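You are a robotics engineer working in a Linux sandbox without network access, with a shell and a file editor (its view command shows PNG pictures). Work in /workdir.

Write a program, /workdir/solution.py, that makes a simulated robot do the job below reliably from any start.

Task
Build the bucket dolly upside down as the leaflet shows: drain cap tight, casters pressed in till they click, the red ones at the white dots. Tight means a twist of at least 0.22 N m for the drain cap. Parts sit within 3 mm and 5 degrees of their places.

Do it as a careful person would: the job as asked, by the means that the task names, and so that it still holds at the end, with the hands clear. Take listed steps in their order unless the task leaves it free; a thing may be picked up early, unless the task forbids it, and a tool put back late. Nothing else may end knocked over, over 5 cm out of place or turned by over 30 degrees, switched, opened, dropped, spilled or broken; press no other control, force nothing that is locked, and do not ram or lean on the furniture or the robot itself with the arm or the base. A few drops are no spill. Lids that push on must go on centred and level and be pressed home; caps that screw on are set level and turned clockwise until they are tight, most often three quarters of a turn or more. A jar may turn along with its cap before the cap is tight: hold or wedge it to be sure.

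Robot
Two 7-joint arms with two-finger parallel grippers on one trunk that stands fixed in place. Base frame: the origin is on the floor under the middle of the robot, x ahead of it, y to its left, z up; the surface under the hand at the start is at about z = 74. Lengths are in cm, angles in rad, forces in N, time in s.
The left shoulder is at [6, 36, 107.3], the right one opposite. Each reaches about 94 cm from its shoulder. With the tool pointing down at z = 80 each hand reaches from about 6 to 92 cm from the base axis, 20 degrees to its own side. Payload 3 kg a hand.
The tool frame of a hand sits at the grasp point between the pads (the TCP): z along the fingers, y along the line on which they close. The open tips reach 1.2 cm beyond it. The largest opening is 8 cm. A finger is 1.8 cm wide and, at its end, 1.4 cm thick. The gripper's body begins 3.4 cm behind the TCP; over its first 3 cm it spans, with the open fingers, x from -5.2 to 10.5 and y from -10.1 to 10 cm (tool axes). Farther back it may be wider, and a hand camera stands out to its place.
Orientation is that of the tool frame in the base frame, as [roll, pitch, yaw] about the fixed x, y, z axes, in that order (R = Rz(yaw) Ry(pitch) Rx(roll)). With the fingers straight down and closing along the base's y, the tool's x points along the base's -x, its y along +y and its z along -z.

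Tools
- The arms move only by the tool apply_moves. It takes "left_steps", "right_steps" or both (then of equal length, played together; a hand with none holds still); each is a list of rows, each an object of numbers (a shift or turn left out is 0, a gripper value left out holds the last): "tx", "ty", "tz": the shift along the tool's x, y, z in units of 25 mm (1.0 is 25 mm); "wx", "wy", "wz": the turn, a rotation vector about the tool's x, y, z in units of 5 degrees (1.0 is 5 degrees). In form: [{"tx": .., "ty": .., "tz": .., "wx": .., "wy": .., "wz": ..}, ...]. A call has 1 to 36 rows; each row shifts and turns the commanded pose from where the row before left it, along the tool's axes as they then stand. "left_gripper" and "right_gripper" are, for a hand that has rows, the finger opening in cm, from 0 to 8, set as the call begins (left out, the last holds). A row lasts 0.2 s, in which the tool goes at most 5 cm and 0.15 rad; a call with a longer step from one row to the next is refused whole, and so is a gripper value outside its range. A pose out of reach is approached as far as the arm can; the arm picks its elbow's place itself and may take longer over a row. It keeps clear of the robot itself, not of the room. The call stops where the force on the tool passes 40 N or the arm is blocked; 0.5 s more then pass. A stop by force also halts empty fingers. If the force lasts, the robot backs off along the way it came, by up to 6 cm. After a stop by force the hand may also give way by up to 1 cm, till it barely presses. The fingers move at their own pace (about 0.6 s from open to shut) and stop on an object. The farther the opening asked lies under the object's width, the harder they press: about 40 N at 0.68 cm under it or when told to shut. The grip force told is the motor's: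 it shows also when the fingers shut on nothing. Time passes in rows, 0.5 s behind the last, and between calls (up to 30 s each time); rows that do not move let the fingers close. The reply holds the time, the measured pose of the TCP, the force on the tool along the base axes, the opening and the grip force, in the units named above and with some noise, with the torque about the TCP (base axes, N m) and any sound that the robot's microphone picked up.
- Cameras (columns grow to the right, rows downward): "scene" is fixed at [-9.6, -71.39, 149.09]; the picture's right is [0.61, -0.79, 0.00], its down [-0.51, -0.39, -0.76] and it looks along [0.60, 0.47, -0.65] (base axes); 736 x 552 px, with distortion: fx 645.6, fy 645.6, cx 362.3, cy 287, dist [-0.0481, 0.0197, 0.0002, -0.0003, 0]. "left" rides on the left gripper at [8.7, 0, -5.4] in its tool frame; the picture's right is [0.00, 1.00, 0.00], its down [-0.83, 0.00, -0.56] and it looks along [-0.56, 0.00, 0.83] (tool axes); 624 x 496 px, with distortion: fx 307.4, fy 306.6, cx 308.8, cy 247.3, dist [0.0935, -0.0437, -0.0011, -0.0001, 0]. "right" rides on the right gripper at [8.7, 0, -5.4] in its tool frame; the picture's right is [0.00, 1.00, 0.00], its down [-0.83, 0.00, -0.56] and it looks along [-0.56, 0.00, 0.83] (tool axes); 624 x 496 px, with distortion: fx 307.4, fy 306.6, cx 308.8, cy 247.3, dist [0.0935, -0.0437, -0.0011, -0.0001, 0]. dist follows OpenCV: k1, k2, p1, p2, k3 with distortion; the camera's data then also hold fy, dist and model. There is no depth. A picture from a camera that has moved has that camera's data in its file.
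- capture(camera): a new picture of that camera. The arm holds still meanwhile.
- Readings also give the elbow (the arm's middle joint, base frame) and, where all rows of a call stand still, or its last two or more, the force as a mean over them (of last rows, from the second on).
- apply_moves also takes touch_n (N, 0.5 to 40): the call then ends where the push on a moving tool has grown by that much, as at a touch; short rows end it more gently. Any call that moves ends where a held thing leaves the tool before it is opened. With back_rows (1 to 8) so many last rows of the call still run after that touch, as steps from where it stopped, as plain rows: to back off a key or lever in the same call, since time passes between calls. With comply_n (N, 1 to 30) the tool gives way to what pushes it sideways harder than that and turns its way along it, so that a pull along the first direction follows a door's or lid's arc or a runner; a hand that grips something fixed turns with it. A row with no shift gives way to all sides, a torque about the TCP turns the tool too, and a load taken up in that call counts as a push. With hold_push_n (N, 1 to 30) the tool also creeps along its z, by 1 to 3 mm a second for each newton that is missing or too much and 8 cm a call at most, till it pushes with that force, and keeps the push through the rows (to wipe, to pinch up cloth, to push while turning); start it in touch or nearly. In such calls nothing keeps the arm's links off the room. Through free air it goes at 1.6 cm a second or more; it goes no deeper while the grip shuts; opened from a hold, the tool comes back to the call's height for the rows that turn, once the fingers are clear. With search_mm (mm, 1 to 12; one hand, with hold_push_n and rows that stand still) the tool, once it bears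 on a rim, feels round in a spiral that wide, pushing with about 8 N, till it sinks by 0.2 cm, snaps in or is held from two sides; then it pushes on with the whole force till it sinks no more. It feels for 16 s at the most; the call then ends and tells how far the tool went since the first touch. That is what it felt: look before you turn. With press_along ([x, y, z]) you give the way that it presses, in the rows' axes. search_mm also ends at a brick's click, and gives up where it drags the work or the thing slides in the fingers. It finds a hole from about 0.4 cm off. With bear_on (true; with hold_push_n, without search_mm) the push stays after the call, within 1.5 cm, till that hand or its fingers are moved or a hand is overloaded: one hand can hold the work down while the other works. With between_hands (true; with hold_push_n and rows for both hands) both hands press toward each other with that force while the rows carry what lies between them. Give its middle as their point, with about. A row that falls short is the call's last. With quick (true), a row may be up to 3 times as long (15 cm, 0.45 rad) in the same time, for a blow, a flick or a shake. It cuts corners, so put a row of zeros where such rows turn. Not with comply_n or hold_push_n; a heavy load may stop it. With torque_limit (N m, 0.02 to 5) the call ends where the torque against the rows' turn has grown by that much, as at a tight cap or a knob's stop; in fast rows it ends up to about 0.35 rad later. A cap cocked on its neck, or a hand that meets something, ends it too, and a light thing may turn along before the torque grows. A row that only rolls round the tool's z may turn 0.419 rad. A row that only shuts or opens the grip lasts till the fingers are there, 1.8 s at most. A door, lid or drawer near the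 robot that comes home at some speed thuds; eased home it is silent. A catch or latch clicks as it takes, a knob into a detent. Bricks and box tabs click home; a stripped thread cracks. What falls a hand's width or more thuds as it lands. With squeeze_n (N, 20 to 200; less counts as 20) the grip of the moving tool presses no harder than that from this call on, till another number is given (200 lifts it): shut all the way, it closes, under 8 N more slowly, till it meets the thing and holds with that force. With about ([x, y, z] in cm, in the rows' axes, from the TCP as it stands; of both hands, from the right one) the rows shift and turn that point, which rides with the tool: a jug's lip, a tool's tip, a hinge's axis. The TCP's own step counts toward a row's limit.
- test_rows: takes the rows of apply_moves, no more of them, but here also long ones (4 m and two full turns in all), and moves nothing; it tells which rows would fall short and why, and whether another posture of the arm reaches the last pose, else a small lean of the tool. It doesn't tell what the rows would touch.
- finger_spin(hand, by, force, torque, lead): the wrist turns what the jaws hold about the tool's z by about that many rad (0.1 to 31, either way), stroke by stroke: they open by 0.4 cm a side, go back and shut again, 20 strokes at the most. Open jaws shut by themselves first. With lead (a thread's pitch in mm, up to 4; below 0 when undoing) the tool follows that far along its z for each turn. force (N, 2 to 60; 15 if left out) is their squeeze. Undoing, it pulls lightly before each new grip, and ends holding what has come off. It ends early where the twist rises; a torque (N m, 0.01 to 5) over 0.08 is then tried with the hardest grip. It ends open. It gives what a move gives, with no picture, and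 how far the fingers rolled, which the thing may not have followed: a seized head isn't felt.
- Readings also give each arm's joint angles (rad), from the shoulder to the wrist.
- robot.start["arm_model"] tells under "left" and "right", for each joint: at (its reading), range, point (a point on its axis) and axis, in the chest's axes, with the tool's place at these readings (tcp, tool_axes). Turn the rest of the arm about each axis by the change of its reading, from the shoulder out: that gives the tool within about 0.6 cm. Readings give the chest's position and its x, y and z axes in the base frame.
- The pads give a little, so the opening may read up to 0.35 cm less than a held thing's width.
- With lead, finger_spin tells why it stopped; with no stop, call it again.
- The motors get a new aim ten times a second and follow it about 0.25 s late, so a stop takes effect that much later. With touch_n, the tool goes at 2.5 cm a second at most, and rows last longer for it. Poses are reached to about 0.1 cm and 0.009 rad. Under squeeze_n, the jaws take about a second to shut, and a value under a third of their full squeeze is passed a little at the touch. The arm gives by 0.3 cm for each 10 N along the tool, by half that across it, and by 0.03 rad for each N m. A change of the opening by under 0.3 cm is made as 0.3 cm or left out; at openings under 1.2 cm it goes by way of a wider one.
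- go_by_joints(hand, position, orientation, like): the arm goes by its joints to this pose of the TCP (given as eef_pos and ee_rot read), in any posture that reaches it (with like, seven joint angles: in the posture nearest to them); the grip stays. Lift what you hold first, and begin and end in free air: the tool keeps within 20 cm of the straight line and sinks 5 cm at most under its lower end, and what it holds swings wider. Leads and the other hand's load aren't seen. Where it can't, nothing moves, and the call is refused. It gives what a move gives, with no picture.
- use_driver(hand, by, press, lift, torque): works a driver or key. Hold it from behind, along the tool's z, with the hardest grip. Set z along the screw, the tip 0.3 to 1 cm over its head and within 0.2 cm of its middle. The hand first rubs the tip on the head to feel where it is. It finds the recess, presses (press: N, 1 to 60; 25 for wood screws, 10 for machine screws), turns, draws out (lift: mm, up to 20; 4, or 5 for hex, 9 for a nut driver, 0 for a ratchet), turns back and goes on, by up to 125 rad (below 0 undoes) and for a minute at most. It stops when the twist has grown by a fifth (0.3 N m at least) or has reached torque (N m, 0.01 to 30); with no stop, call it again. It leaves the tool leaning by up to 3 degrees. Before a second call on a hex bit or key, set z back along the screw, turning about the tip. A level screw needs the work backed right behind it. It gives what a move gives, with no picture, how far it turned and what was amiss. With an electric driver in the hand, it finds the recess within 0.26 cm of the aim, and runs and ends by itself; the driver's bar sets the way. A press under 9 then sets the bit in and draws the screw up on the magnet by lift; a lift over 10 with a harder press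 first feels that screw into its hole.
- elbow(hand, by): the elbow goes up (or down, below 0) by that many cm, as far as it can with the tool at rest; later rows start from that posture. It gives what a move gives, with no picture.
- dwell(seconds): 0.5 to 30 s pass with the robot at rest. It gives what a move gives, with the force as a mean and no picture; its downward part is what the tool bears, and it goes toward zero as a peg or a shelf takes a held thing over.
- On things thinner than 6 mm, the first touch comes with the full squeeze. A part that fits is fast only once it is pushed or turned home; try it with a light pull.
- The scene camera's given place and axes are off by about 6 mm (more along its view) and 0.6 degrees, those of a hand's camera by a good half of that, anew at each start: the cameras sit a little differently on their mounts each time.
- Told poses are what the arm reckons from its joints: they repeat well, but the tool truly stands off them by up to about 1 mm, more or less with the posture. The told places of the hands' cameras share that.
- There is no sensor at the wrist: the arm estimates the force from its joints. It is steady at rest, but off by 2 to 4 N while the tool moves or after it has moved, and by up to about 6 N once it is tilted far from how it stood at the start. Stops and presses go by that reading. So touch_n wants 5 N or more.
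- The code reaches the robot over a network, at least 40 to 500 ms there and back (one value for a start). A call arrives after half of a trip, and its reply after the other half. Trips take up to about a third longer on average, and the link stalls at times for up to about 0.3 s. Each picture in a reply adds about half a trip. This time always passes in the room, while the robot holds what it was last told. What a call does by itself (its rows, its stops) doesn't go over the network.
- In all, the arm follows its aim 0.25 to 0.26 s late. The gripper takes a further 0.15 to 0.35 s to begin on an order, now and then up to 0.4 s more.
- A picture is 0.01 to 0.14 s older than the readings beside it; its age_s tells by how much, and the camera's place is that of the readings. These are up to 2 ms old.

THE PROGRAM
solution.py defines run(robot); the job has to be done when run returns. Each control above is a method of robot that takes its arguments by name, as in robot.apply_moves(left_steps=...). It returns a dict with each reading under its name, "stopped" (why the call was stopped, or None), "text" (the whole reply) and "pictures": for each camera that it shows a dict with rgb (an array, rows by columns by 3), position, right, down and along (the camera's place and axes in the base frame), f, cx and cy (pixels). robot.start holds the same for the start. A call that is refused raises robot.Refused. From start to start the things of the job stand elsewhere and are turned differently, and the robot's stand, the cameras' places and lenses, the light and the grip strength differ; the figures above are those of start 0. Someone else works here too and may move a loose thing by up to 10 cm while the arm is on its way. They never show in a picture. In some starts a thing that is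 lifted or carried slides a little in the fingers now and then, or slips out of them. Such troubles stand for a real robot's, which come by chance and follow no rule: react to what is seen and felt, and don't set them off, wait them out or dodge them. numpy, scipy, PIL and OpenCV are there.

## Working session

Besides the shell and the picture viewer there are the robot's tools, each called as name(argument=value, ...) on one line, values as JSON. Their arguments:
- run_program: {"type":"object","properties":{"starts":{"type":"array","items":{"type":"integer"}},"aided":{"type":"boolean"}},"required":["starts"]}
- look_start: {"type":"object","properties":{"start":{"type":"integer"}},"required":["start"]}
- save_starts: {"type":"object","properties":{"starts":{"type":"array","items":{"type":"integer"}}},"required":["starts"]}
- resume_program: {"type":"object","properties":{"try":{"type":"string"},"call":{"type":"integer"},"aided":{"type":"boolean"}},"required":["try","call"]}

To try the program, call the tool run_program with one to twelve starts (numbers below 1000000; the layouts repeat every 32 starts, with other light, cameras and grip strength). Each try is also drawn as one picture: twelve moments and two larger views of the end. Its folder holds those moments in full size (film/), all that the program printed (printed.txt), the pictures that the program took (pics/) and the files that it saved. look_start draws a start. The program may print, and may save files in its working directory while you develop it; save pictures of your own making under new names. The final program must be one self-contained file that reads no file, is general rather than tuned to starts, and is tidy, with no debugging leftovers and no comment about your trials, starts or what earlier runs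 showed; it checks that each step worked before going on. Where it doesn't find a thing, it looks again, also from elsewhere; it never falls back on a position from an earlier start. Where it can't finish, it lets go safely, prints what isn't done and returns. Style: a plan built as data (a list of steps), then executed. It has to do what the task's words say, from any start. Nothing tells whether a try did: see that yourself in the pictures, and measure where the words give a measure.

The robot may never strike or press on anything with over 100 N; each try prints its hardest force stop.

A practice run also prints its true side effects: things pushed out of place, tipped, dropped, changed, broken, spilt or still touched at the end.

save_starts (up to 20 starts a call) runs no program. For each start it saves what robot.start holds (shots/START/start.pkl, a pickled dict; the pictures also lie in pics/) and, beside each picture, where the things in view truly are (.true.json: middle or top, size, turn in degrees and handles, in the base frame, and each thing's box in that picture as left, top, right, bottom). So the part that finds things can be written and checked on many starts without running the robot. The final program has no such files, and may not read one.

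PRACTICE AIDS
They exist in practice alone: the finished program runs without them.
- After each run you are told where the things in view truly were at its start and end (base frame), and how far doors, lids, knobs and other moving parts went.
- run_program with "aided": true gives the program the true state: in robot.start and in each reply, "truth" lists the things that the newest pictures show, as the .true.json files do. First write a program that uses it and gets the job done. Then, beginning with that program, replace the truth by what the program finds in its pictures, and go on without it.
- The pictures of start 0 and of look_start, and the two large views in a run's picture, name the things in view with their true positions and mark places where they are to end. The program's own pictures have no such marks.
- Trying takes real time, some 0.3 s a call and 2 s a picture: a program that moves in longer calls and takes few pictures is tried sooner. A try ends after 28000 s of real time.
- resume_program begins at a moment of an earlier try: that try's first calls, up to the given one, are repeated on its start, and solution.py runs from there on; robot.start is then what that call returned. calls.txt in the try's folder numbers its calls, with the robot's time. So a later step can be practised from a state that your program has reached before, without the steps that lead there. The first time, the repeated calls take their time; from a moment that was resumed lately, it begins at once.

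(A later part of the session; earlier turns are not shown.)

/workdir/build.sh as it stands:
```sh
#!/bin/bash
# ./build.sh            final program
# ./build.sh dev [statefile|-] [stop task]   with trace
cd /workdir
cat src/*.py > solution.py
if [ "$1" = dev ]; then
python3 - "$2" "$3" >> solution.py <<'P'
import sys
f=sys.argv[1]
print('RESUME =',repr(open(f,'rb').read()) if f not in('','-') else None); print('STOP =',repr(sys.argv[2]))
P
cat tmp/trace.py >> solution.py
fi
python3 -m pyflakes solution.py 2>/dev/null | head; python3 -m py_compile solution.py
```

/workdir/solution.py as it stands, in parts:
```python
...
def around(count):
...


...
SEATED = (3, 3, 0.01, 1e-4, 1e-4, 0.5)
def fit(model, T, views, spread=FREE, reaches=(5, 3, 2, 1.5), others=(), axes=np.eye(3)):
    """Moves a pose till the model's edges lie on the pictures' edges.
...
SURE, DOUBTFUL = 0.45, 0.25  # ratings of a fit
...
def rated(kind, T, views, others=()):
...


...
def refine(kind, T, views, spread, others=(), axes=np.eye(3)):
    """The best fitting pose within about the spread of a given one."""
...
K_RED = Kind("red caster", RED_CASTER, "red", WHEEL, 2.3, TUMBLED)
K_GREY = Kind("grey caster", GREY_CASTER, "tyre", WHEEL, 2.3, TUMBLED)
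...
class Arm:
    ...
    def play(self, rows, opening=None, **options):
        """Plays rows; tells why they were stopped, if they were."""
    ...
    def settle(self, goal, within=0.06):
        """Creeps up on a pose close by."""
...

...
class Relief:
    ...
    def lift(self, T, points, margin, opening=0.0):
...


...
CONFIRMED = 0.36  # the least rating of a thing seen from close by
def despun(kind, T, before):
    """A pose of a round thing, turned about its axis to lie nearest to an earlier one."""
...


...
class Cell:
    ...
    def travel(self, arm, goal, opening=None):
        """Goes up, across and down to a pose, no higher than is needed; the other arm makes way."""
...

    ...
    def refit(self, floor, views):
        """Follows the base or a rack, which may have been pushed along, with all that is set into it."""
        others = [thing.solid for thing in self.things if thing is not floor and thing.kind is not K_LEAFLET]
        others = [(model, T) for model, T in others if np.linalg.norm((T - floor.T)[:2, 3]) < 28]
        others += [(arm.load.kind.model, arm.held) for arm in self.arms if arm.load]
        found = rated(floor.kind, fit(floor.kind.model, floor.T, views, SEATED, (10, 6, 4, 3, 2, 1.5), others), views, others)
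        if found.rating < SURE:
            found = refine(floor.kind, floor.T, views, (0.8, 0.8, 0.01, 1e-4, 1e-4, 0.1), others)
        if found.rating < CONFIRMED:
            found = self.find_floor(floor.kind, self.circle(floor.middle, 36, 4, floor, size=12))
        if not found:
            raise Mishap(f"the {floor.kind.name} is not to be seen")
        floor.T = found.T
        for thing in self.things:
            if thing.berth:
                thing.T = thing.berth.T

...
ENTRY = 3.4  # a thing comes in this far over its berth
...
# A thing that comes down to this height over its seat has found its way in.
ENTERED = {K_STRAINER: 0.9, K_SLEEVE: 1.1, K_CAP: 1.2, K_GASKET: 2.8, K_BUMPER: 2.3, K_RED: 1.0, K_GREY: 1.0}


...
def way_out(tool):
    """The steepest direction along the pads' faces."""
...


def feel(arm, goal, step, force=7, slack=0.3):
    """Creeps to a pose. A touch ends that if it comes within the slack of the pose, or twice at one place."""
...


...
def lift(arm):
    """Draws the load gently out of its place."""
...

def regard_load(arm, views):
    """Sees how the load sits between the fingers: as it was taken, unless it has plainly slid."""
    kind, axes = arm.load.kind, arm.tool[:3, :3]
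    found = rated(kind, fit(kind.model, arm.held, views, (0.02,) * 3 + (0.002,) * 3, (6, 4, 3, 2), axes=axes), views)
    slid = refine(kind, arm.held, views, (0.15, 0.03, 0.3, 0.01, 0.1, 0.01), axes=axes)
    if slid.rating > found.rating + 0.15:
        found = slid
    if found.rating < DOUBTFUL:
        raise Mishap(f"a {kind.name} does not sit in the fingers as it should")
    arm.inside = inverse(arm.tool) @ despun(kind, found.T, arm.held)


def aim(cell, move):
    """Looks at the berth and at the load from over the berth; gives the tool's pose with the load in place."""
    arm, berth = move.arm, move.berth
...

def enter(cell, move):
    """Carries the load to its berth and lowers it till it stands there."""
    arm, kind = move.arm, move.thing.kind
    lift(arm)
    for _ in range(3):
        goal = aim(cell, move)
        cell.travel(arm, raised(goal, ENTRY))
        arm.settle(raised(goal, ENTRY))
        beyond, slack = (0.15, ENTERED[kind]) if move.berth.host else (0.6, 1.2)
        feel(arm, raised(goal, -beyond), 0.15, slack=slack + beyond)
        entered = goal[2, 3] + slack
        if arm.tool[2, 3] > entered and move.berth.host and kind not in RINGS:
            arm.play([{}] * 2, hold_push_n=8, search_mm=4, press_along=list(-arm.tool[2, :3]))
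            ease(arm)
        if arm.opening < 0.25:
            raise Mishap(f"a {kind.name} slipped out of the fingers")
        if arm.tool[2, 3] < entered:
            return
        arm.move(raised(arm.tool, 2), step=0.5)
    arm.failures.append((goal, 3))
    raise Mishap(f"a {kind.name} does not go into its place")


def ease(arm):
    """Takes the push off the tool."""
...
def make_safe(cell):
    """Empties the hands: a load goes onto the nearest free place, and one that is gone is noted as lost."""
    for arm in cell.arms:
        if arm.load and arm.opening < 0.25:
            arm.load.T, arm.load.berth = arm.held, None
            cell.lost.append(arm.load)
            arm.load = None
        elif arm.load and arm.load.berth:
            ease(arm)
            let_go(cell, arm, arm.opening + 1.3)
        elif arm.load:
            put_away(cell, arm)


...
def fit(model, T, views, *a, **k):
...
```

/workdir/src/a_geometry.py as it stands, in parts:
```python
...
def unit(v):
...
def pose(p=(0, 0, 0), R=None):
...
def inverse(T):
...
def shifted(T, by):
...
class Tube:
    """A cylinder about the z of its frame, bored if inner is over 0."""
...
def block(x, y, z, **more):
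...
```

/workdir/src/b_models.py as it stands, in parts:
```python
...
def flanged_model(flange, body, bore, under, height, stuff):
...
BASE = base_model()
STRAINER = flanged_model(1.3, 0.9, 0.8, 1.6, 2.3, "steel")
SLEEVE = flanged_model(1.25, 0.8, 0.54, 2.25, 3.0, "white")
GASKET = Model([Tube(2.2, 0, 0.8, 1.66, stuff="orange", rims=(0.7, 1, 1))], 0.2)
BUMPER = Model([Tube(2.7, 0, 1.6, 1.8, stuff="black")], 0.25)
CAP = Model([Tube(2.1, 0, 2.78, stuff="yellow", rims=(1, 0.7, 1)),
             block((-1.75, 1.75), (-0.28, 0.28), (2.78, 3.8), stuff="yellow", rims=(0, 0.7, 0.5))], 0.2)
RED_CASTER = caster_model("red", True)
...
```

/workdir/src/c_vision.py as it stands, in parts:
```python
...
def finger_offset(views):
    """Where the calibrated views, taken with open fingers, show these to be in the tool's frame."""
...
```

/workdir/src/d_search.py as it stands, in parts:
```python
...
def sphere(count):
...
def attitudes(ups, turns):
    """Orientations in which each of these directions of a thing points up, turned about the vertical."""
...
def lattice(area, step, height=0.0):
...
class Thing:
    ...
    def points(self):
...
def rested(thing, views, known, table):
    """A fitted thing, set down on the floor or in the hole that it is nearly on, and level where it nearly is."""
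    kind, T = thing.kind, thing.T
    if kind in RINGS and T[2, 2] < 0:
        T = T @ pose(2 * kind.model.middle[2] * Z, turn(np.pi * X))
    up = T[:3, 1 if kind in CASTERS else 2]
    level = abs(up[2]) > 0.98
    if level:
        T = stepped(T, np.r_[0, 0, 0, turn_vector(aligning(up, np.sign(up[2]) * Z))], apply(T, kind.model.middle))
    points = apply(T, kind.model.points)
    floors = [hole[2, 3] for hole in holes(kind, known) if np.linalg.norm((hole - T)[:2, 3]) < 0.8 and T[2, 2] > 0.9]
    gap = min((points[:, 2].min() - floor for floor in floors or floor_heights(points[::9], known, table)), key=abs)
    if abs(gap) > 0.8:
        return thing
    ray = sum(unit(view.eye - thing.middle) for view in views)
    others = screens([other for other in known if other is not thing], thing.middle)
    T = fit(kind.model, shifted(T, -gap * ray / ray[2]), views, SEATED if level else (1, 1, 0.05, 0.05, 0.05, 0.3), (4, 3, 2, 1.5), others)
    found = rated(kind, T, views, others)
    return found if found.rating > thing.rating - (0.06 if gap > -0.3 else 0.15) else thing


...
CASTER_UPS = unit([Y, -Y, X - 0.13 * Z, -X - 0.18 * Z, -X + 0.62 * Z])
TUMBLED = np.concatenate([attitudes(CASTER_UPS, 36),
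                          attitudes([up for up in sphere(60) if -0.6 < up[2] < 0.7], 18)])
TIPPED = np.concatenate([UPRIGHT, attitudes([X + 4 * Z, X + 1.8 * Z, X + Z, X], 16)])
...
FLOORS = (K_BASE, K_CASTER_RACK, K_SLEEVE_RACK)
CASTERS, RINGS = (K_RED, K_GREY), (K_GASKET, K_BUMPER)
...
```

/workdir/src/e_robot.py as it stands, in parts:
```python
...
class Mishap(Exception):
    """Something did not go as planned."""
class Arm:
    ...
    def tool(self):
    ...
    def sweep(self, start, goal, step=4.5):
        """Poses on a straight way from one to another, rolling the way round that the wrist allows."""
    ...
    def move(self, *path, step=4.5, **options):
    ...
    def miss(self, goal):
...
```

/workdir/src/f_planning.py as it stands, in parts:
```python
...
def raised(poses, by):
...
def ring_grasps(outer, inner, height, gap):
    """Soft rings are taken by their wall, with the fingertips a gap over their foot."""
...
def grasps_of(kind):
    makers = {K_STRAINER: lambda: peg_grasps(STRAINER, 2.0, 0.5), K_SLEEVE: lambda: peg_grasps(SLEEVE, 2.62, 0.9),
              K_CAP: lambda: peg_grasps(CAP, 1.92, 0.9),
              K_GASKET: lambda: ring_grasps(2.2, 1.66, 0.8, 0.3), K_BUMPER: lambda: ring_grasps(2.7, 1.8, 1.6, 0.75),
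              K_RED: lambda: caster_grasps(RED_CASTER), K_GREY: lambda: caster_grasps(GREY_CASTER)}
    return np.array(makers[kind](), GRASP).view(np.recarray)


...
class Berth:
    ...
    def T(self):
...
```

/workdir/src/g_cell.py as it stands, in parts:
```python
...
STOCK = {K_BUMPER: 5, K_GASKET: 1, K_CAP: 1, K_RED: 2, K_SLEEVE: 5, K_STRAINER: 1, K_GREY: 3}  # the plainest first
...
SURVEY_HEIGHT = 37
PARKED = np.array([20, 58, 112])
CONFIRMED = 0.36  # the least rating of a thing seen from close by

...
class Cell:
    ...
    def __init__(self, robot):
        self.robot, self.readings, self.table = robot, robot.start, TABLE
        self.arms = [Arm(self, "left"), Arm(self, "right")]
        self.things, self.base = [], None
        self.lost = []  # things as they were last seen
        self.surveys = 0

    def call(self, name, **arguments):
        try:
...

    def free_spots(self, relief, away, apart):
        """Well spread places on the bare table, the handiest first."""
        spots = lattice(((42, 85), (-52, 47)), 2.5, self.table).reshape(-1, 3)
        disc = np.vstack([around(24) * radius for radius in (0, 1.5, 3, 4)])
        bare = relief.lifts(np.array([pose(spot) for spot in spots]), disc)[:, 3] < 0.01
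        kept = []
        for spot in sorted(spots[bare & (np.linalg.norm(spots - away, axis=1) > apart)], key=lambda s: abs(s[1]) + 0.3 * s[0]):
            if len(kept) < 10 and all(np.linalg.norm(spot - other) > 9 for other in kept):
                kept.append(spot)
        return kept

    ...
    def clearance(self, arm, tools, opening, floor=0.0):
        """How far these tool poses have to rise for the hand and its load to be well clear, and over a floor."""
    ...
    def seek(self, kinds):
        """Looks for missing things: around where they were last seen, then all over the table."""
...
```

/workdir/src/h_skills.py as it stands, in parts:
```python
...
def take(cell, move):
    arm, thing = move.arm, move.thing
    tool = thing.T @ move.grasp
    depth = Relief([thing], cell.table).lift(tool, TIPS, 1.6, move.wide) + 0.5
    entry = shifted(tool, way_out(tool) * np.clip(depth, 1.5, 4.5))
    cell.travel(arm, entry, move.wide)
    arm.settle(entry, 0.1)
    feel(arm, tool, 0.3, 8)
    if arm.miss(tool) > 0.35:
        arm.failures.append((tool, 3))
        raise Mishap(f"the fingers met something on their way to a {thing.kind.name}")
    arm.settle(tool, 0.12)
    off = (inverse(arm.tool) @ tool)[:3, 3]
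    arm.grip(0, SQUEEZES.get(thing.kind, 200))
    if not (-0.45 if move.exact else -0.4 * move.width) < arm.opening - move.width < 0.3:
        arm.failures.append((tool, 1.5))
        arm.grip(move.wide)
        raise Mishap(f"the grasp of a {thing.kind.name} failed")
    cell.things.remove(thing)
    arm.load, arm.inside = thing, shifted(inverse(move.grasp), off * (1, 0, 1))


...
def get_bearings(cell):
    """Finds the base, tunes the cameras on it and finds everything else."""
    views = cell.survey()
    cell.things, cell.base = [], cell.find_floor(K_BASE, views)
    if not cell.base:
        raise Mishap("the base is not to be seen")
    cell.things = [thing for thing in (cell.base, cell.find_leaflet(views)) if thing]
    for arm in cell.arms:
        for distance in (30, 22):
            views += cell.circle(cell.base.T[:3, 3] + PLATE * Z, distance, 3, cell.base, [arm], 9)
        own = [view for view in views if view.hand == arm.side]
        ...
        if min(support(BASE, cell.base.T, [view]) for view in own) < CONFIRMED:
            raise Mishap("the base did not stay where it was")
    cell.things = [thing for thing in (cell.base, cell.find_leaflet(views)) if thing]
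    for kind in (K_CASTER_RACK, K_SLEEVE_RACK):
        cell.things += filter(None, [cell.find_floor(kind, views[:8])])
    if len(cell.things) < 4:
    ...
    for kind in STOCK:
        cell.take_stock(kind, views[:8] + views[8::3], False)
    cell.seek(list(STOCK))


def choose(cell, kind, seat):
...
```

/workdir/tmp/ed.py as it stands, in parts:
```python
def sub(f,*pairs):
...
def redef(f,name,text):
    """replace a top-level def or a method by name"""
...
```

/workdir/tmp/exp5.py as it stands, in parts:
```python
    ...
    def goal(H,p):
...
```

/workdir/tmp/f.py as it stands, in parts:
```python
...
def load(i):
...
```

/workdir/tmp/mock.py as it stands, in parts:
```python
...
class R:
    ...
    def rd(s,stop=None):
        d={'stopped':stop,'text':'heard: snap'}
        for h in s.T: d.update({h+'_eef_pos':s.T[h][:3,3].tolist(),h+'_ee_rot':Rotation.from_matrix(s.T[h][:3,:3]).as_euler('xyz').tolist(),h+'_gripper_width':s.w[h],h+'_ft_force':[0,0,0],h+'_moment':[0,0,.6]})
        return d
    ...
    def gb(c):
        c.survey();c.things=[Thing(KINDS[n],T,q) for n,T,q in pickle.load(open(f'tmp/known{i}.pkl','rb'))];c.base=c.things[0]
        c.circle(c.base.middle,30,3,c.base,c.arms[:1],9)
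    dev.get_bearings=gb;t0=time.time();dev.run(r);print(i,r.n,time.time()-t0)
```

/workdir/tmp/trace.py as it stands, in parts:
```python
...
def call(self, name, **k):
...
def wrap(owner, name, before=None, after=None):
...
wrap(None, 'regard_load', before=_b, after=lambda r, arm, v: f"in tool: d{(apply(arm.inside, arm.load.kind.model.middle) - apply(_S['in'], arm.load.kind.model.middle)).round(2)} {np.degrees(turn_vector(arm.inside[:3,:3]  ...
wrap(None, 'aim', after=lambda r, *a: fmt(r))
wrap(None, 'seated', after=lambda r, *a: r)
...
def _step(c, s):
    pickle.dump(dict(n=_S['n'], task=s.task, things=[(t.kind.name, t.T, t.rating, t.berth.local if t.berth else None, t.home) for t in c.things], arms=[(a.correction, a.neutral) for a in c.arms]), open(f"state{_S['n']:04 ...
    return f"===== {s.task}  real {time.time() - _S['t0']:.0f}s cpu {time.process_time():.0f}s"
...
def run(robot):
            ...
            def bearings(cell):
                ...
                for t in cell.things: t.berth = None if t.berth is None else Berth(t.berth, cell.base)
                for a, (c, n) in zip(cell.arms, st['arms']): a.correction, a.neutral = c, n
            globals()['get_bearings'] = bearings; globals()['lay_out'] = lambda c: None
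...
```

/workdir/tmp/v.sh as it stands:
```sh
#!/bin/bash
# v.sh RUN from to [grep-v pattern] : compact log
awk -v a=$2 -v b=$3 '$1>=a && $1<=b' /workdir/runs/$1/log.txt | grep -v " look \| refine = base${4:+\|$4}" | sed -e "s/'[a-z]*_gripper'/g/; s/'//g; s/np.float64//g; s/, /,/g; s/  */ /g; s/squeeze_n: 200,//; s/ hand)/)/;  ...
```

```bash
cd /workdir && cp -r src /tmp/src_ctx6 && cat > tmp/e1.py <<'E'
import sys; sys.path.insert(0,'tmp')
from ed import *
# dims
sub('b','STRAINER = flanged_model(1.3, 0.9, 0.8, 1.6, 2.3, "steel")','STRAINER = flanged_model(1.305, 0.96, 0.86, 1.52, 2.31, "steel")',
 'SLEEVE = flanged_model(1.25, 0.8, 0.54, 2.25, 3.0, "white")','SLEEVE = flanged_model(1.245, 0.81, 0.52, 2.28, 2.98, "white")',
 'Tube(2.2, 0, 0.8, 1.66, stuff="orange"','Tube(2.18, 0, 0.79, 1.69, stuff="orange"',
 'Tube(2.7, 0, 1.6, 1.8, stuff="black")','Tube(2.7, 0, 1.52, 1.79, stuff="black")',
 'Tube(2.1, 0, 2.78, stuff="yellow"','Tube(2.09, 0, 2.68, stuff="yellow"',
 'block((-1.75, 1.75), (-0.28, 0.28), (2.78, 3.8)','block((-1.76, 1.76), (-0.29, 0.29), (2.68, 3.68)')
sub('f','ring_grasps(2.2, 1.66, 0.8, 0.3)','ring_grasps(2.18, 1.69, 0.8, 0.3)','ring_grasps(2.7, 1.8, 1.6, 0.75)','ring_grasps(2.7, 1.79, 1.6, 0.75)')
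sub('d','return found if found.rating > thing.rating - (0.06 if gap > -0.3 else 0.15) else thing',
 'return found if level and abs(gap) < 0.4 or found.rating > thing.rating - (0.06 if gap > -0.3 else 0.15) else thing',
 '''TUMBLED = np.concatenate([attitudes(CASTER_UPS, 36),
                          attitudes([up for up in sphere(60) if -0.6 < up[2] < 0.7], 18)])''',
 '''TUMBLED = np.concatenate([attitudes([Z, *CASTER_UPS], 36), attitudes([up for up in sphere(60) if up[2] > -0.6], 18)])''')
# getting about
sub('g','PARKED = np.array([20, 58, 112])','PARKED, ALOFT = np.array([56, 60, 110]), np.array([55, 32, 114])\nPLAIN_JOINTS = [0, 0.25, 0, 1.75, 0, 1.15, 0]',
 '''        self.surveys = 0
''','''        self.surveys = 0
        self.span = None  # the spans of x and y that the things show to be table
''',
 "spots = lattice(((42, 85), (-52, 47)), 2.5, self.table).reshape(-1, 3)","spots = lattice(self.span, 2.5, self.table).reshape(-1, 3)",
 '''    def free_spots(self''','''    def note_span(self):
        middles = np.array([thing.middle for thing in self.things])
        front = min(thing.points[:, 0].min() for thing in self.things if thing.kind in FLOORS)
        self.span = (max(front + 1.5, 42), 85), (middles[:, 1].min(), middles[:, 1].max())

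    def free_spots(self''')
redef('g','go','''
    def unwind(self, arm):
        """Brings an arm back into its plain posture, high over the table."""
        top = raised(arm.tool, max(0, self.table + 18 - arm.tool[2, 3]))
        inward = (arm.shoulder - top[:3, 3]) * (1, 1, 0)
        arm.move(top, shifted(top, unit(inward) * max(0, np.linalg.norm(inward) - 55) + (ALOFT[2] - top[2, 3]) * Z))
        self.call("go_by_joints", hand=arm.side, position=(ALOFT * (1, arm.sign, 1)).tolist(), orientation=[np.pi, 0, np.pi],
                  like=PLAIN_JOINTS)

    def go(self, arm, goal, opening=None):
        for attempt in range(3):
            if arm.wound and (attempt or np.linalg.norm((goal - arm.tool)[:2, 3]) > FAR):
                self.unwind(arm)
            start = arm.tool
            way = np.array([start] + arm.sweep(start, goal, 2.0))
            far = np.linalg.norm((goal - start)[:2, 3]) > FAR
            level = (way[:, 2, 3] + self.clearance(arm, way, max(arm.opening, opening or 0), 7.0 * far)).max()
            first, last = (raised(T, max(0, level - T[2, 3])) for T in (start, goal))
            rise, descent = [first, first] if level > start[2, 3] else [], [last, goal] if level > goal[2, 3] else []
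            stopped = arm.move(*rise, *arm.sweep(first, last), *descent, goal, opening=opening)
            if stopped:
                raise Mishap(f"the {arm.side} hand was stopped on its way: {stopped}")
            there = arm.miss(goal) < 0.8 and np.linalg.norm(arm.tool[:3, :3] - goal[:3, :3]) < 0.08
            if there and not (far and arm.wound and attempt == 0):
                return
        arm.failures.append((goal, np.inf))
        raise Mishap(f"the {arm.side} hand does not reach {goal[:3, 3].round()}")
''')
sub('g','CONFIRMED = 0.36','FAR = 12  # a way across that is longer than this is gone well over the table\nCONFIRMED = 0.36')
sub('h','''            raise Mishap("the base did not stay where it was")
''','''            raise Mishap("the base did not stay where it was")
        arm.offset = arm.offset @ finger_offset(own)
''','''    cell.seek(list(STOCK))
''','''    cell.seek(list(STOCK))
    cell.note_span()
''','shifted(inverse(move.grasp), off * (1, 0, 1))','shifted(inverse(move.grasp), off * (thing.kind not in RINGS, 0, 1))')
sub('/workdir/tmp/trace.py','arms=[(a.correction, a.neutral) for a in c.arms])','arms=[(a.correction, a.neutral, a.offset) for a in c.arms], span=c.span)',
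 "for a, (c, n) in zip(cell.arms, st['arms']): a.correction, a.neutral = c, n","for a, s in zip(cell.arms, st['arms']): a.correction, a.neutral, a.offset = (*s, pose())[:3]\n                cell.note_span(); cell.span = st.get('span', cell.span)",
 "wrap(None, 'aim',","wrap(None, 'finger_offset', after=lambda r, *a: r[:3, 3].round(3)); wrap(Cell, 'unwind', before=lambda c, a: a.side)\nwrap(None, 'aim',")
sub('/workdir/tmp/mock.py',"h+'_moment':[0,0,.6]}","h+'_moment':[0,0,.6],h+'_joint angles':[0]*7}","c.base=c.things[0]\n","c.base=c.things[0];c.note_span()\n")
E
python3 tmp/e1.py && W=190 tmp/v.sh 017_start0 165 235 | head -70
```

```text
 165 refit = [58.02,-10.92,73.94] up[0.0,0.0,1.0] yaw-9.5 s0.76
 165 snug r0.42 moved [ 0. -0.01 -0.01] yaw -0.3 PRIOR 
 165 seated = True
 165 carry_out: ===== bumper over socket 1 real 492s cpu 83s
 165 sighted: bumper at [ 64.1 -59.5 74.8] right cost 1.5 w1.14/2.44 lean 0,0 -> base [ 72. -13.2 77.4]
 166 . r24 {g: 2.44} p[63.22,-61.37,81.81] F[-1.0,-1.1,-0.8] Mz0.02 w2.48 t425.3 q[-2.6,-1.1,2.0,1.8,1.2,1.1,-0.6] 
 167 refine = bumper r0.67 [64.55,-59.97,73.81] up[0.0,-0.0,1.0] yaw-4.6 TRUTH d[0.15,-0.07,-0.19] tilt0 yaw141.0 moved [ 0.43 -0.51 -0.19] [0. 0. 6.3]
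 167 locate = True bumper r0.67 [64.55,-59.97,73.81] up[0.0,-0.0,1.0] yaw-10.9 TRUTH d[0.15,-0.07,-0.19] tilt0 yaw141.0
 167 sighted = False
 167 sighted: bumper at [ 64.5 -60. 74.6] right cost 1.5 w1.14/2.44 lean 0,0 -> base [ 72. -13.2 77.4]
 168 . r2 {g: 2.44} p[63.66,-61.86,81.66] F[0.0,0.2,-1.4] Mz-0.02 w2.48 t427.8 
 169 refine = bumper r0.67 [64.52,-59.97,73.83] up[0.0,-0.0,1.0] yaw-10.9 TRUTH d[0.12,-0.07,-0.17] tilt0 yaw141.0 moved [-0.03 0. 0.02] [ 0. -0. -0.]
 169 locate = True bumper r0.67 [64.52,-59.97,73.83] up[0.0,-0.0,1.0] yaw-10.9 TRUTH d[0.12,-0.07,-0.17] tilt0 yaw141.0
 169 sighted = True
 169 take: 
 170 . r4 {g: 2.44} p[63.61,-61.9,77.26] F[-2.1,-0.2,2.5] Mz0.09 w2.48 t430.0 q[-2.7,-1.2,2.1,1.8,1.2,1.0,-0.6] 
 171 . r6 {touch_n: 8} p[63.6,-61.89,75.72] F[-2.0,-0.9,2.7] Mz0.08 w2.48 t431.9 
 172 . r1 {g: 0.0} p[63.6,-61.88,75.7] F[-1.9,-1.0,2.5] Mz0.08 w1.02 t433.1 
 172 enter: 
 173 . r8 {touch_n: 20} p[63.59,-61.92,78.7] F[-1.0,-0.2,-0.4] Mz-0.13 w1.02 t435.4 
 174 . r16 p[72.62,-11.15,85.11] F[-1.3,0.3,0.1] Mz-0.01 w0.99 t439.6 q[-2.1,-1.1,2.1,1.5,1.0,1.1,-0.5] 
 175 regard_load: 
 175 snug r0.26 moved [ 0. -0. 0.] yaw 0.0 TRUTH d[-0.04,0.13,-0.29] tilt0 yaw-175.0 PRIOR d[-0.04,0.13,-0.29] 
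 175 refine = bumper r0.55 [72.05,-9.11,83.22] up[-0.02,-0.0,1.0] yaw35.8 TRUTH d[0.13,0.19,-0.28] tilt0 yaw-175.0 moved [0.19 0.06 0.01] [ 0.4 -1.1 0. ]
 175 regard_load = in tool: d[-0.18 -0.01 -0.01] [-0. -1.1 -0. ]
 175 refit = [58.01,-10.96,73.94] up[0.0,0.0,1.0] yaw-9.4 s0.66
 175 aim = [72.62,-15.31,79.28] up[-0.02,-0.01,-1.0] yaw-159.4
 176 . r5 p[72.59,-15.33,82.72] F[0.9,-1.6,0.9] Mz-0.02 w0.99 t442.0 q[-2.1,-1.1,2.2,1.5,1.0,1.1,-0.6] 
 177 . r24 {touch_n: 7} p[72.61,-15.35,81.87] F[1.0,-1.4,2.0] Mz0.07 w0.99 t444.5 stopped in row 9 (right): TOUCH 
 178 . r19 {touch_n: 7} p[72.62,-15.34,81.88] F[0.3,-1.2,2.4] Mz0.08 w0.99 t446.0 stopped in row 4 (right): TOUCH 
 179 . r4 p[72.61,-15.31,83.83] F[-1.5,0.1,-0.7] Mz-0.08 w0.99 t447.4 q[-2.1,-1.1,2.1,1.5,1.0,1.1,-0.5] 
 180 . r2 p[72.59,-11.36,85.3] F[-1.3,-0.8,-0.1] Mz-0.18 w0.99 t448.8 
 181 regard_load: 
 181 snug r0.47 moved [0. 0. 0.01] yaw -0.0 TRUTH d[0.19,0.07,-0.2] tilt2 yaw-175.0 PRIOR d[0.19,0.07,-0.2] ti
 181 refine = bumper r0.57 [72.02,-9.32,83.45] up[-0.0,0.01,1.0] yaw35.5 TRUTH d[0.22,0.08,-0.15] tilt2 yaw-175.0 moved [0.03 0.01 0.05] [ 0. -0.1 0. ]
 181 regard_load = in tool: d[-0. 0. -0.01] [-0. -0. -0.]
 181 refit = [58.03,-10.96,73.94] up[0.0,0.0,1.0] yaw-9.4 s0.65
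 181 aim = [72.64,-15.31,79.27] up[-0.02,-0.01,-1.0] yaw-159.4
 182 . r4 p[72.69,-15.38,82.63] F[-2.7,-1.2,1.3] Mz0.04 w0.99 t450.8 q[-2.1,-1.1,2.1,1.5,1.0,1.1,-0.5] 
 183 . r1 p[72.61,-15.23,82.74] F[-1.8,-2.1,0.6] Mz0.12 w0.99 t451.7 
 184 . r1 p[72.69,-15.23,82.61] F[-2.1,-2.3,2.6] Mz0.01 w0.99 t452.5 
 185 . r1 p[72.55,-15.31,82.72] F[-0.8,-1.5,0.9] Mz-0.01 w0.99 t453.4 
 186 . r1 p[72.68,-15.36,82.7] F[-0.1,-0.4,-0.4] Mz-0.05 w0.99 t454.2 
 187 . r24 {touch_n: 7} p[72.66,-15.38,81.85] F[-0.4,-0.4,2.1] Mz0.02 w0.99 t456.6 stopped in row 8 (right): TOUCH 
 188 . r19 {touch_n: 7} p[72.67,-15.39,81.85] F[-0.6,-0.5,2.2] Mz-0.02 w0.99 t458.0 stopped in row 4 (right): TOUCH 
 189 . r4 p[72.66,-15.34,83.86] F[-1.8,-0.9,1.2] Mz-0.04 w0.99 t459.5 q[-2.1,-1.1,2.1,1.5,1.0,1.1,-0.5] 
 190 . r2 p[72.67,-11.31,85.26] F[0.9,-0.8,-1.9] Mz0.05 w0.99 t460.8 
 191 regard_load: 
 191 snug r0.55 moved [ 0. -0. -0.] yaw 0.0 TRUTH d[0.17,0.13,-0.23] tilt2 yaw-175.0 PRIOR d[0.17,0.13,-0.23] t
 191 refine = bumper r0.59 [72.02,-9.31,83.47] up[0.03,-0.01,1.0] yaw35.6 TRUTH d[0.15,0.09,-0.13] tilt2 yaw-175.0 moved [-0.05 -0.03 0.1 ] [1. 1.7 0.3]
 191 regard_load = in tool: d[-0. -0. 0.] [0. 0. 0.]
 191 refit = [58.01,-10.95,73.94] up[0.0,0.0,1.0] yaw-9.4 s0.64
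 191 aim = [72.62,-15.3,79.27] up[-0.02,-0.01,-1.0] yaw-159.4
 192 . r4 p[72.6,-15.35,82.62] F[-0.5,-0.2,0.8] Mz-0.01 w0.99 t462.9 q[-2.1,-1.1,2.1,1.5,1.0,1.1,-0.5] 
 193 . r24 {touch_n: 7} p[72.62,-15.37,81.87] F[-1.2,-0.6,3.3] Mz0.01 w0.99 t465.2 stopped in row 8 (right): TOUCH 
 194 . r19 {touch_n: 7} p[72.6,-15.34,81.85] F[-1.2,-0.1,2.4] Mz-0.03 w0.99 t466.8 stopped in row 4 (right): TOUCH 
 195 . r4 p[72.57,-15.33,83.86] F[-0.7,1.2,-1.1] Mz-0.14 w0.99 t468.2 q[-2.1,-1.1,2.1,1.5,1.0,1.1,-0.6] 
 195 MISHAP a bumper does not go into its place
 195 put_away: 
 196 . r9 p[74.51,-21.97,79.26] F[-1.1,0.9,0.1] Mz0.06 w0.99 t471.0 q[-2.2,-1.2,2.1,1.5,1.1,1.1,0.1] 
 197 . r22 {touch_n: 7} p[74.48,-21.98,75.69] F[0.5,-0.6,1.0] Mz0.11 w0.99 t475.9 stopped in row 21 (right): TOUCH 
 198 . r5 {touch_n: 7} p[74.48,-21.98,75.68] F[-0.1,-0.3,1.1] Mz0.08 w0.99 t477.3 stopped in row 4 (right): TOUCH 
 199 . r1 {g: 2.29} p[74.49,-21.98,75.67] F[0.4,0.1,1.1] Mz0.06 w2.29 t478.4 
 200 . r5 p[74.49,-21.97,79.16] F[-1.5,-0.5,1.8] Mz-0.19 w2.29 t480.0 q[-2.2,-1.2,2.1,1.5,1.1,1.1,0.1] 
 200 carry_out: ===== bumper over socket 1 real 568s cpu 88s
 200 sighted: bumper at [ 75.5 -20.1 74.6] right cost 1.5 w1.14/2.44 lean 0,0 -> base [ 72. -13.3 77.4]
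 201 . r2 {g: 2.44} p[74.59,-22.11,81.68] F[-1.5,-0.5,0.4] Mz-0.06 w2.29 t482.1 
 202 refine = bumper r0.72 [75.42,-20.11,73.81] up[-0.01,-0.0,1.0] yaw-9.5 TRUTH d[0.12,-0.11,-0.19] tilt0 yaw140.0 moved [-0.09 -0. 0. ] [-0. -0. -0.1]
 202 locate = True bumper r0.72 [75.42,-20.11,73.81] up[-0.01,-0.0,1.0] yaw-9.4 TRUTH d[0.12,-0.11,-0.19] tilt0 yaw140.0
 202 sighted = True
```

```bash
cd /workdir && cat > tmp/e1.py <<'E'
import sys; sys.path.insert(0,'tmp')
from ed import *
redef('h','regard_load','''
def regard_load(arm, views):
    """Sees how the load sits between the fingers: as it was taken, unless it has plainly slid."""
    kind, across, up = arm.load.kind, arm.tool[:3, 1], way_out(arm.tool)
    axes = np.stack([np.cross(across, up), across, up], 1)
    found = rated(kind, fit(kind.model, arm.held, views, SNUG, (6, 4, 3, 2), axes=axes), views)
    for spread in SLIDES:
        if found.rating < SURE + 0.1:
            slid = refine(kind, arm.held, views, spread, axes=axes)
            found = slid if slid.rating > max(found.rating + 0.15, CONFIRMED) else found
    if arm.opening < EMPTY or found.rating < 0.15 and kind not in RINGS:
        raise Mishap(f"a {kind.name} does not sit in the fingers as it should")
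    arm.inside = inverse(arm.tool) @ despun(kind, found.T, arm.held)
''')
redef('h','enter','''
def enter(cell, move):
    """Carries the load to its berth and lowers it till it stands there."""
    arm, kind, berth = move.arm, move.thing.kind, move.berth
    beyond, slack = (0.15, ENTERED[kind]) if berth.host else (0.6, 1.2)
    lift(arm)
    for _ in range(3):
        goal = aim(cell, move)
        entered = (berth.T @ move.goal if kind in RINGS else goal)[2, 3] + slack
        cell.travel(arm, raised(goal, ENTRY))
        arm.settle(raised(goal, ENTRY))
        feel(arm, raised(goal, -beyond), 0.15, slack=entered - goal[2, 3] + beyond)
        if arm.tool[2, 3] > entered and berth.host:
            arm.play([{}] * 2, hold_push_n=8, search_mm=4, press_along=list(-arm.tool[2, :3]))
            ease(arm)
        if arm.opening < EMPTY:
            raise Mishap(f"a {kind.name} slipped out of the fingers")
        if arm.tool[2, 3] < entered:
            return
        arm.move(raised(arm.tool, 2), step=0.5)
    arm.failures.append((goal, 3))
    raise Mishap(f"a {kind.name} does not go into its place")
''')
sub('h','K_BUMPER: 2.3, K_RED: 1.0, K_GREY: 1.0}\n','''K_BUMPER: 2.42, K_RED: 1.0, K_GREY: 1.0}
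EMPTY = 0.25  # fingers that shut further than this hold nothing
SNUG = (0.02, 0.02, 0.02, 0.002, 0.002, 0.002)  # the spread of a load as it was taken
SLIDES = ((0.03, 0.02, 0.35, 0.005, 0.08, 0.005), (0.3, 0.03, 0.5, 0.02, 0.35, 0.02))  # and of one that sank, or swung
''','if arm.load and arm.opening < 0.25:','if arm.load and arm.opening < EMPTY:')
sub('g','''        found = rated(floor.kind, fit(floor.kind.model, floor.T, views, SEATED, (10, 6, 4, 3, 2, 1.5), others), views, others)
''','''        T = raised(floor.T, self.table - floor.T[2, 3])
        found = rated(floor.kind, fit(floor.kind.model, T, views, SEATED, (10, 6, 4, 3, 2, 1.5), others), views, others)
''','refine(floor.kind, floor.T, views, (0.8','refine(floor.kind, T, views, (0.8')
E
python3 tmp/e1.py && OMP_NUM_THREADS=1 python3 tmp/mock.py 0 2>&1 | tail -3; ./build.sh dev runs/017_start0/state0165.pkl "bumper over socket 4"; cat >> solution.py <<'E'
_aim=aim; _k=[0]
def aim(c,m):
    _k[0]+=1; return shifted(_aim(c,m), 0.27*around(3)[_k[0]%3])
E
```

```text
The dolly is built.
0 410 48.651132345199585
```

resume_program(try="017_start0", call=165, aided=true)

```text
start 0: the program ran to its end; ended at 630 s after 88 calls; force stops 0; side effects: none; picture: runs/018_start0/film.png
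truly, at the start (base frame, cm): rubber bumper middle [64.4, -59.9, 74.8], turned 141.0 degrees; caster sleeve middle [63.2, -42.7, 75.5], turned 51.0 degrees; rubber bumper middle [52.6, -49.1, 74.8], turned 168.0 degrees; caster sleeve middle [73.4, -45.6, 75.5], turned 144.0 degrees; rubber bumper middle [51.7, -40.8, 74.8], turned -10.0 degrees; caster sleeve middle [43.5, -42.9, 75.5], turned -46.0 degrees; rubber bumper middle [44.9, -61.7, 74.8], turned -59.0 degrees; caster sleeve middle [39.9, -27.3, 75.5], turned 163.0 degrees; rubber bumper middle [55.0, -61.4, 74.8], turned -62.0 degrees; caster sleeve middle [69.1, -41.0, 75.5], turned 92.0 degrees; drain strainer middle [59.2, -49.3, 75.2], turned 113.0 degrees; drain gasket middle [86.5, -53.2, 74.4], turned -100.0 degrees; plain caster middle [42.5, 18.0, 75.5], turned 151.0 degrees; plain caster middle [45.5, 33.2, 75.5], turned -65.0 degrees; braked caster middle [54.0, 14.9, 78.8], turned -90.0 degrees; braked caster middle [71.1, 21.8, 78.8], turned 140.0 degrees
truly, at the end (base frame, cm): rubber bumper middle [72.9, -13.8, 78.2], turned -177.0 degrees; caster sleeve middle [63.2, -42.7, 75.5], turned 51.0 degrees; rubber bumper middle [52.6, -49.1, 74.8], turned 168.0 degrees; caster sleeve middle [73.4, -45.6, 75.5], turned 144.0 degrees; rubber bumper middle [51.7, -40.8, 74.8], turned -10.0 degrees; caster sleeve middle [43.5, -42.9, 75.5], turned -46.0 degrees; rubber bumper middle [49.2, -0.8, 78.2], turned 85.0 degrees; caster sleeve middle [39.9, -27.3, 75.5], turned 163.0 degrees; rubber bumper middle [65.8, 1.2, 78.2], turned 86.0 degrees; caster sleeve middle [69.1, -41.0, 75.5], turned 92.0 degrees; drain gasket middle [58.9, -11.1, 77.8], turned -6.0 degrees; plain caster middle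 [42.5, 18.0, 75.5], turned 151.0 degrees; braked caster middle [54.0, 14.9, 78.8], turned -90.0 degrees; braked caster middle [71.1, 21.8, 78.8], turned 140.0 degrees; plain caster middle [41.9, 5.4, 75.5], turned 55.0 degrees; drain cap middle [59.0, -11.2, 80.1], turned 56.0 degrees
Traceback (most recent call last):
  File "solution.py", line 2159, in run
    _run(robot)
    ~~~~^^^^^^^
  File "solution.py", line 2046, in run
    while undone and persist(cell, 7, carry_out, undone[0]):
                     ~~~~~~~^^^^^^^^^^^^^^^^^^^^^^^^^^^^^^^
  File "solution.py", line 2152, in <lambda>
    globals()['persist'] = lambda c, n, f, *a: True if a and a[0].task in skip else _persist(c, n, f, *a)
                                                                                    ~~~~~~~~^^^^^^^^^^^^^
  File "solution.py", line 2030, in persist
    action(cell, *arguments)
    ~~~~~~^^^^^^^^^^^^^^^^^^
  File "solution.py", line 2156, in co
    if s.task.startswith(STOP): raise SystemError('stop')
                                ^^^^^^^^^^^^^^^^^^^^^^^^^
SystemError: stop
```

```bash
cd /workdir && W=210 tmp/v.sh 018_start0 165 300 "refine =\|sighted\|take:\|locate" | head -80
```

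```text
 165 carry_out: ===== bumper over socket 1 real 313s cpu 1s
 166 . l9 p[55.99,59.88,110.09] F[-0.1,1.0,1.8] Mz0.14 w8.0 t421.6 q[1.3,-0.7,-1.4,2.0,-0.7,1.4,0.0] 
 166 unwind: right
 167 . r7 p[55.33,-13.98,113.89] F[-0.8,-1.8,0.3] Mz0.01 w5.49 t423.7 q[-1.4,0.2,1.9,1.9,-0.2,1.3,-1.8] 
 168 . r0 {hand: right,position: [55,-32,114],orientation: [3.141592653589793,0,3.141592653589793],like: [0,0.25,0,1.75,0,1.15,0]} p[55.0,-31.95,113.96] F[0.7,-0.6,-0.4] Mz-0.03 w5.49 t427.6 
 169 . r13 {g: 2.45} p[63.22,-61.38,81.93] F[-1.6,-0.7,0.5] Mz-0.02 w2.48 t430.9 q[-0.3,0.6,-0.2,1.9,0.2,0.6,-0.1] 
 171 . r2 {g: 2.45} p[63.54,-61.92,81.93] F[-1.5,-0.8,0.4] Mz-0.02 w2.48 t433.4 
 173 . r4 {g: 2.45} p[63.56,-61.89,77.38] F[-1.0,0.1,0.2] Mz-0.01 w2.48 t435.4 q[-0.3,0.7,-0.1,1.9,0.2,0.6,-0.1] 
 174 . r5 {touch_n: 8} p[63.61,-61.87,75.87] F[-2.0,-0.6,1.4] Mz0.02 w2.48 t437.1 
 175 . r1 {g: 0.0} p[63.61,-61.88,75.87] F[-2.0,-1.1,1.3] Mz-0.01 w1.02 t438.3 
 175 enter: 
 176 . r8 {touch_n: 20} p[63.53,-61.87,78.86] F[-0.5,-0.4,-1.1] Mz-0.12 w1.02 t440.6 
 177 . r15 p[72.62,-11.15,85.14] F[-0.8,-0.8,0.4] Mz0.03 w0.99 t444.6 q[0.3,0.8,0.1,1.5,-0.1,0.9,0.0] 
 178 regard_load: 
 178 snug r0.50 moved [ 0.01 -0. 0. ] yaw -0.0 TRUTH d[0.07,0.03,-0.08] tilt0 yaw-175.0 PRIOR d[0.06,0.03,-0.08] t
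 178 regard_load = in tool: d[-0.18 0.06 0.14] [-1. -0.7 -0. ]
 178 refit = [57.99,-10.93,74.0] up[0.0,0.0,1.0] yaw-9.4 s0.64
 178 aim = [72.61,-15.34,79.5] up[-0.01,-0.02,-1.0] yaw-159.4
 179 . r4 p[72.46,-15.12,82.95] F[-1.4,-0.6,-0.3] Mz-0.04 w0.99 t448.8 q[0.2,0.8,0.1,1.6,-0.1,0.8,0.0] 
 180 . r24 {touch_n: 7} p[72.47,-15.15,82.11] F[-1.1,-1.8,1.7] Mz-0.14 w0.99 t451.3 stopped in row 9 (right): TOUCH 
 181 . r19 {touch_n: 7} p[72.48,-15.14,82.1] F[-1.9,-2.4,2.4] Mz-0.02 w0.99 t452.8 stopped in row 4 (right): TOUCH 
 182 . r2 {hold_push_n: 8,search_mm: 4} p[72.5,-15.27,82.05] F[-0.4,1.5,8.3] Mz0.02 w0.99 t470.0 the right tool went since the first touch: [-0.02,-0.16,-0.05] 
 183 . r2 p[72.39,-15.42,82.05] F[-0.2,0.6,3.9] Mz0.04 w0.99 t471.1 
 184 . r4 p[72.45,-15.45,84.05] F[-0.6,0.1,1.3] Mz-0.04 w0.99 t472.6 q[0.2,0.7,0.1,1.6,-0.1,0.8,0.0] 
 185 . r2 p[72.57,-11.33,85.45] F[-0.4,0.0,0.0] Mz-0.05 w0.99 t473.9 
 186 regard_load: 
 186 snug r0.49 moved [-0. 0. 0.] yaw -0.0 TRUTH d[0.15,0.16,-0.23] tilt0 yaw-175.0 PRIOR d[0.16,0.16,-0.23] t
 186 regard_load = in tool: d[-0.02 0.02 0.02] [-1.3 -0.9 0. ]
 186 refit = [58.77,-11.1,73.99] up[0.0,0.0,1.0] yaw-9.3 s0.63
 186 aim = [73.39,-15.45,79.56] up[-0.01,-0.05,-1.0] yaw-159.3
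 187 . r5 p[73.21,-15.71,82.96] F[1.4,-2.2,1.8] Mz0.01 w0.99 t476.2 q[0.3,0.8,0.1,1.5,-0.1,0.9,0.0] 
 188 . r24 {touch_n: 7} p[73.26,-15.7,82.14] F[0.3,0.7,2.2] Mz0.1 w0.99 t478.7 stopped in row 9 (right): TOUCH 
 189 . r19 {touch_n: 7} p[73.27,-15.69,82.14] F[-0.2,0.4,2.3] Mz-0.01 w0.99 t480.2 stopped in row 5 (right): TOUCH 
 190 . r2 {hold_push_n: 8,search_mm: 4} p[73.31,-15.89,82.06] F[0.1,4.8,7.1] Mz-0.04 w1.02 t497.5 the right tool went since the first touch: [0.02,-0.2,-0.08] 
 191 . r1 p[73.29,-15.95,82.06] F[-1.0,2.9,2.5] Mz-0.08 w1.02 t498.3 
 192 . r4 p[73.27,-16.1,83.95] F[-0.9,-2.3,0.3] Mz-0.13 w1.02 t499.8 q[0.2,0.8,0.1,1.5,-0.1,0.9,0.0] 
 193 . r3 p[73.37,-11.38,85.52] F[0.5,-1.5,0.3] Mz-0.16 w1.02 t501.3 q[0.3,0.8,0.1,1.4,-0.1,0.9,0.1] 
 194 regard_load: 
 194 snug r0.32 moved [0. 0. 0.] yaw -0.0 TRUTH d[0.16,0.19,-0.35] tilt0 yaw-175.0 PRIOR d[0.16,0.19,-0.35] t
 194 regard_load = in tool: d[-0.06 -0.03 -0.09] [ 0.1 -1.6 0.1]
 194 refit = [59.43,-11.25,73.98] up[0.0,0.0,1.0] yaw-9.4 s0.61
 194 aim = [74.01,-15.63,79.46] up[-0.04,-0.06,-1.0] yaw-159.4
 195 . r5 p[74.28,-15.66,82.89] F[0.2,-0.8,0.8] Mz0.05 w1.02 t503.6 q[0.2,0.8,0.1,1.4,-0.1,0.9,0.0] 
 196 . r24 {touch_n: 7} p[74.28,-15.5,81.89] F[-1.7,-1.2,1.8] Mz0.08 w1.02 t506.4 stopped in row 11 (right): TOUCH 
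 197 . r18 {touch_n: 7} p[74.35,-15.64,81.54] F[-1.0,-2.4,2.3] Mz-0.02 w1.02 t508.1 stopped in row 5 (right): TOUCH 
 198 . r1 p[74.34,-15.64,81.62] F[-1.3,-2.5,1.5] Mz0.01 w1.02 t509.0 
 199 . r1 {g: 2.45} p[74.35,-15.63,81.64] F[-1.4,-2.4,1.7] Mz0.01 w2.42 t510.1 
 200 . r5 p[74.24,-15.55,85.13] F[-0.6,-2.4,-1.5] Mz-0.16 w2.42 t511.7 q[0.2,0.8,0.1,1.4,-0.1,1.0,-0.0] 
 201 . r3 p[77.09,-12.67,92.11] F[-0.8,-1.5,1.8] Mz-0.05 w2.42 t513.2 q[0.3,0.8,0.1,1.2,-0.1,1.2,0.0] 
 202 refit = [59.48,-11.38,74.0] up[0.0,0.0,1.0] yaw-9.8 s0.73
 202 snug r0.62 moved [-0.01 0.01 -0. ] yaw -0.0 TRUTH d[0.06,-0.08,0.01] tilt0 yaw-175.0 PRIOR d[0.07,-0.09,0.01] t
 202 seated = True
 202 carry_out: ===== bumper over socket 2 real 464s cpu 8s
 203 . r21 {g: 2.45} p[56.74,-61.86,81.43] F[-1.2,-1.1,1.1] Mz0.01 w2.42 t519.0 q[-0.0,0.5,-0.4,2.1,0.4,0.6,1.3] 
 205 . r2 {g: 2.45} p[56.96,-62.37,81.86] F[-1.2,-1.2,-1.3] Mz-0.12 w2.42 t521.0 
 207 . r4 {g: 2.45} p[56.97,-62.37,77.47] F[-0.6,-0.9,0.7] Mz0.0 w2.42 t522.8 q[-0.1,0.6,-0.4,2.1,0.4,0.5,1.2] 
 208 . r6 {touch_n: 8} p[56.92,-62.3,75.91] F[-0.6,-1.7,2.4] Mz0.05 w2.42 t524.7 
 209 . r1 {g: 0.0} p[56.91,-62.3,75.9] F[-0.7,-1.7,2.4] Mz0.05 w1.05 t525.9 
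 209 enter: 
 210 . r8 {touch_n: 20} p[56.85,-62.25,78.87] F[-1.7,1.1,-0.4] Mz-0.11 w1.05 t528.2 
 211 . r24 p[65.1,2.89,89.51] F[-0.7,-2.1,1.0] Mz-0.02 w1.05 t533.8 q[0.4,0.7,0.2,1.5,-0.1,0.9,0.0] 
 212 regard_load: 
 212 snug r0.35 moved [-0. -0. -0.] yaw -0.0 TRUTH d[0.02,0.06,-0.06] tilt0 yaw89.0 PRIOR d[0.02,0.06,-0.05] t
 212 regard_load = in tool: d[-0. -0.03 -0.07] [0.7 1.1 0. ]
 212 refit = [59.46,-11.33,74.0] up[0.0,0.0,1.0] yaw-9.7 s0.64
 212 aim = [64.81,2.97,79.31] up[0.01,0.02,-1.0] yaw-144.7
 213 . r5 p[64.68,3.11,82.73] F[-2.7,-0.1,0.7] Mz0.07 w1.05 t536.2 q[0.4,0.8,0.2,1.6,-0.2,0.8,0.1] 
 214 . r1 p[64.7,3.22,82.71] F[-3.1,0.5,0.5] Mz0.0 w1.05 t537.0 
 215 . r24 {touch_n: 7} p[64.73,3.14,81.98] F[-0.5,-0.5,1.2] Mz0.1 w1.05 t539.4 stopped in row 8 (right): TOUCH 
 216 . r19 {touch_n: 7} p[64.74,3.17,81.95] F[-0.3,-0.1,0.8] Mz0.06 w1.05 t540.9 stopped in row 4 (right): TOUCH 
 217 . r2 {hold_push_n: 8,search_mm: 4} p[64.69,3.14,81.45] F[-0.7,-1.1,1.2] Mz0.04 w1.05 t544.3 the right tool went since the first touch: [-0.05,0.0,-0.51];stopped in row 2 (right): it sank and bears again,or
 218 . r1 p[64.71,3.14,81.52] F[-0.7,-0.8,-0.6] Mz-0.01 w1.05 t545.2 
 219 . r1 {g: 2.45} p[64.71,3.15,81.53] F[-1.2,-1.0,-0.3] Mz-0.02 w2.45 t546.4 
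 220 . r5 p[64.68,3.13,85.08] F[-1.4,-0.6,-1.1] Mz-0.18 w2.45 t548.1 q[0.5,0.7,0.2,1.6,-0.2,0.8,0.1] 
 221 . r3 p[72.69,3.15,87.99] F[-0.5,-0.8,1.5] Mz-0.04 w2.45 t549.6 q[0.4,1.0,0.1,1.1,-0.1,1.1,-0.0] 
 222 refit = [59.45,-11.34,74.0] up[0.0,0.0,1.0] yaw-9.4 s0.67
 222 snug r0.57 moved [ 0.01 -0.01 -0.01] yaw 0.0 TRUTH d[0.01,-0.06,-0.0] tilt0 yaw87.0 PRIOR d[-0.0,-0.04,0.01] t
 222 seated = True
 222 carry_out: ===== bumper over socket 3 real 500s cpu 10s
 223 . r20 {g: 2.49} p[46.06,-63.51,82.08] F[-1.4,-1.8,0.2] Mz0.03 w2.45 t555.3 q[-0.3,0.4,-0.3,2.3,0.2,0.7,-0.1] 
```

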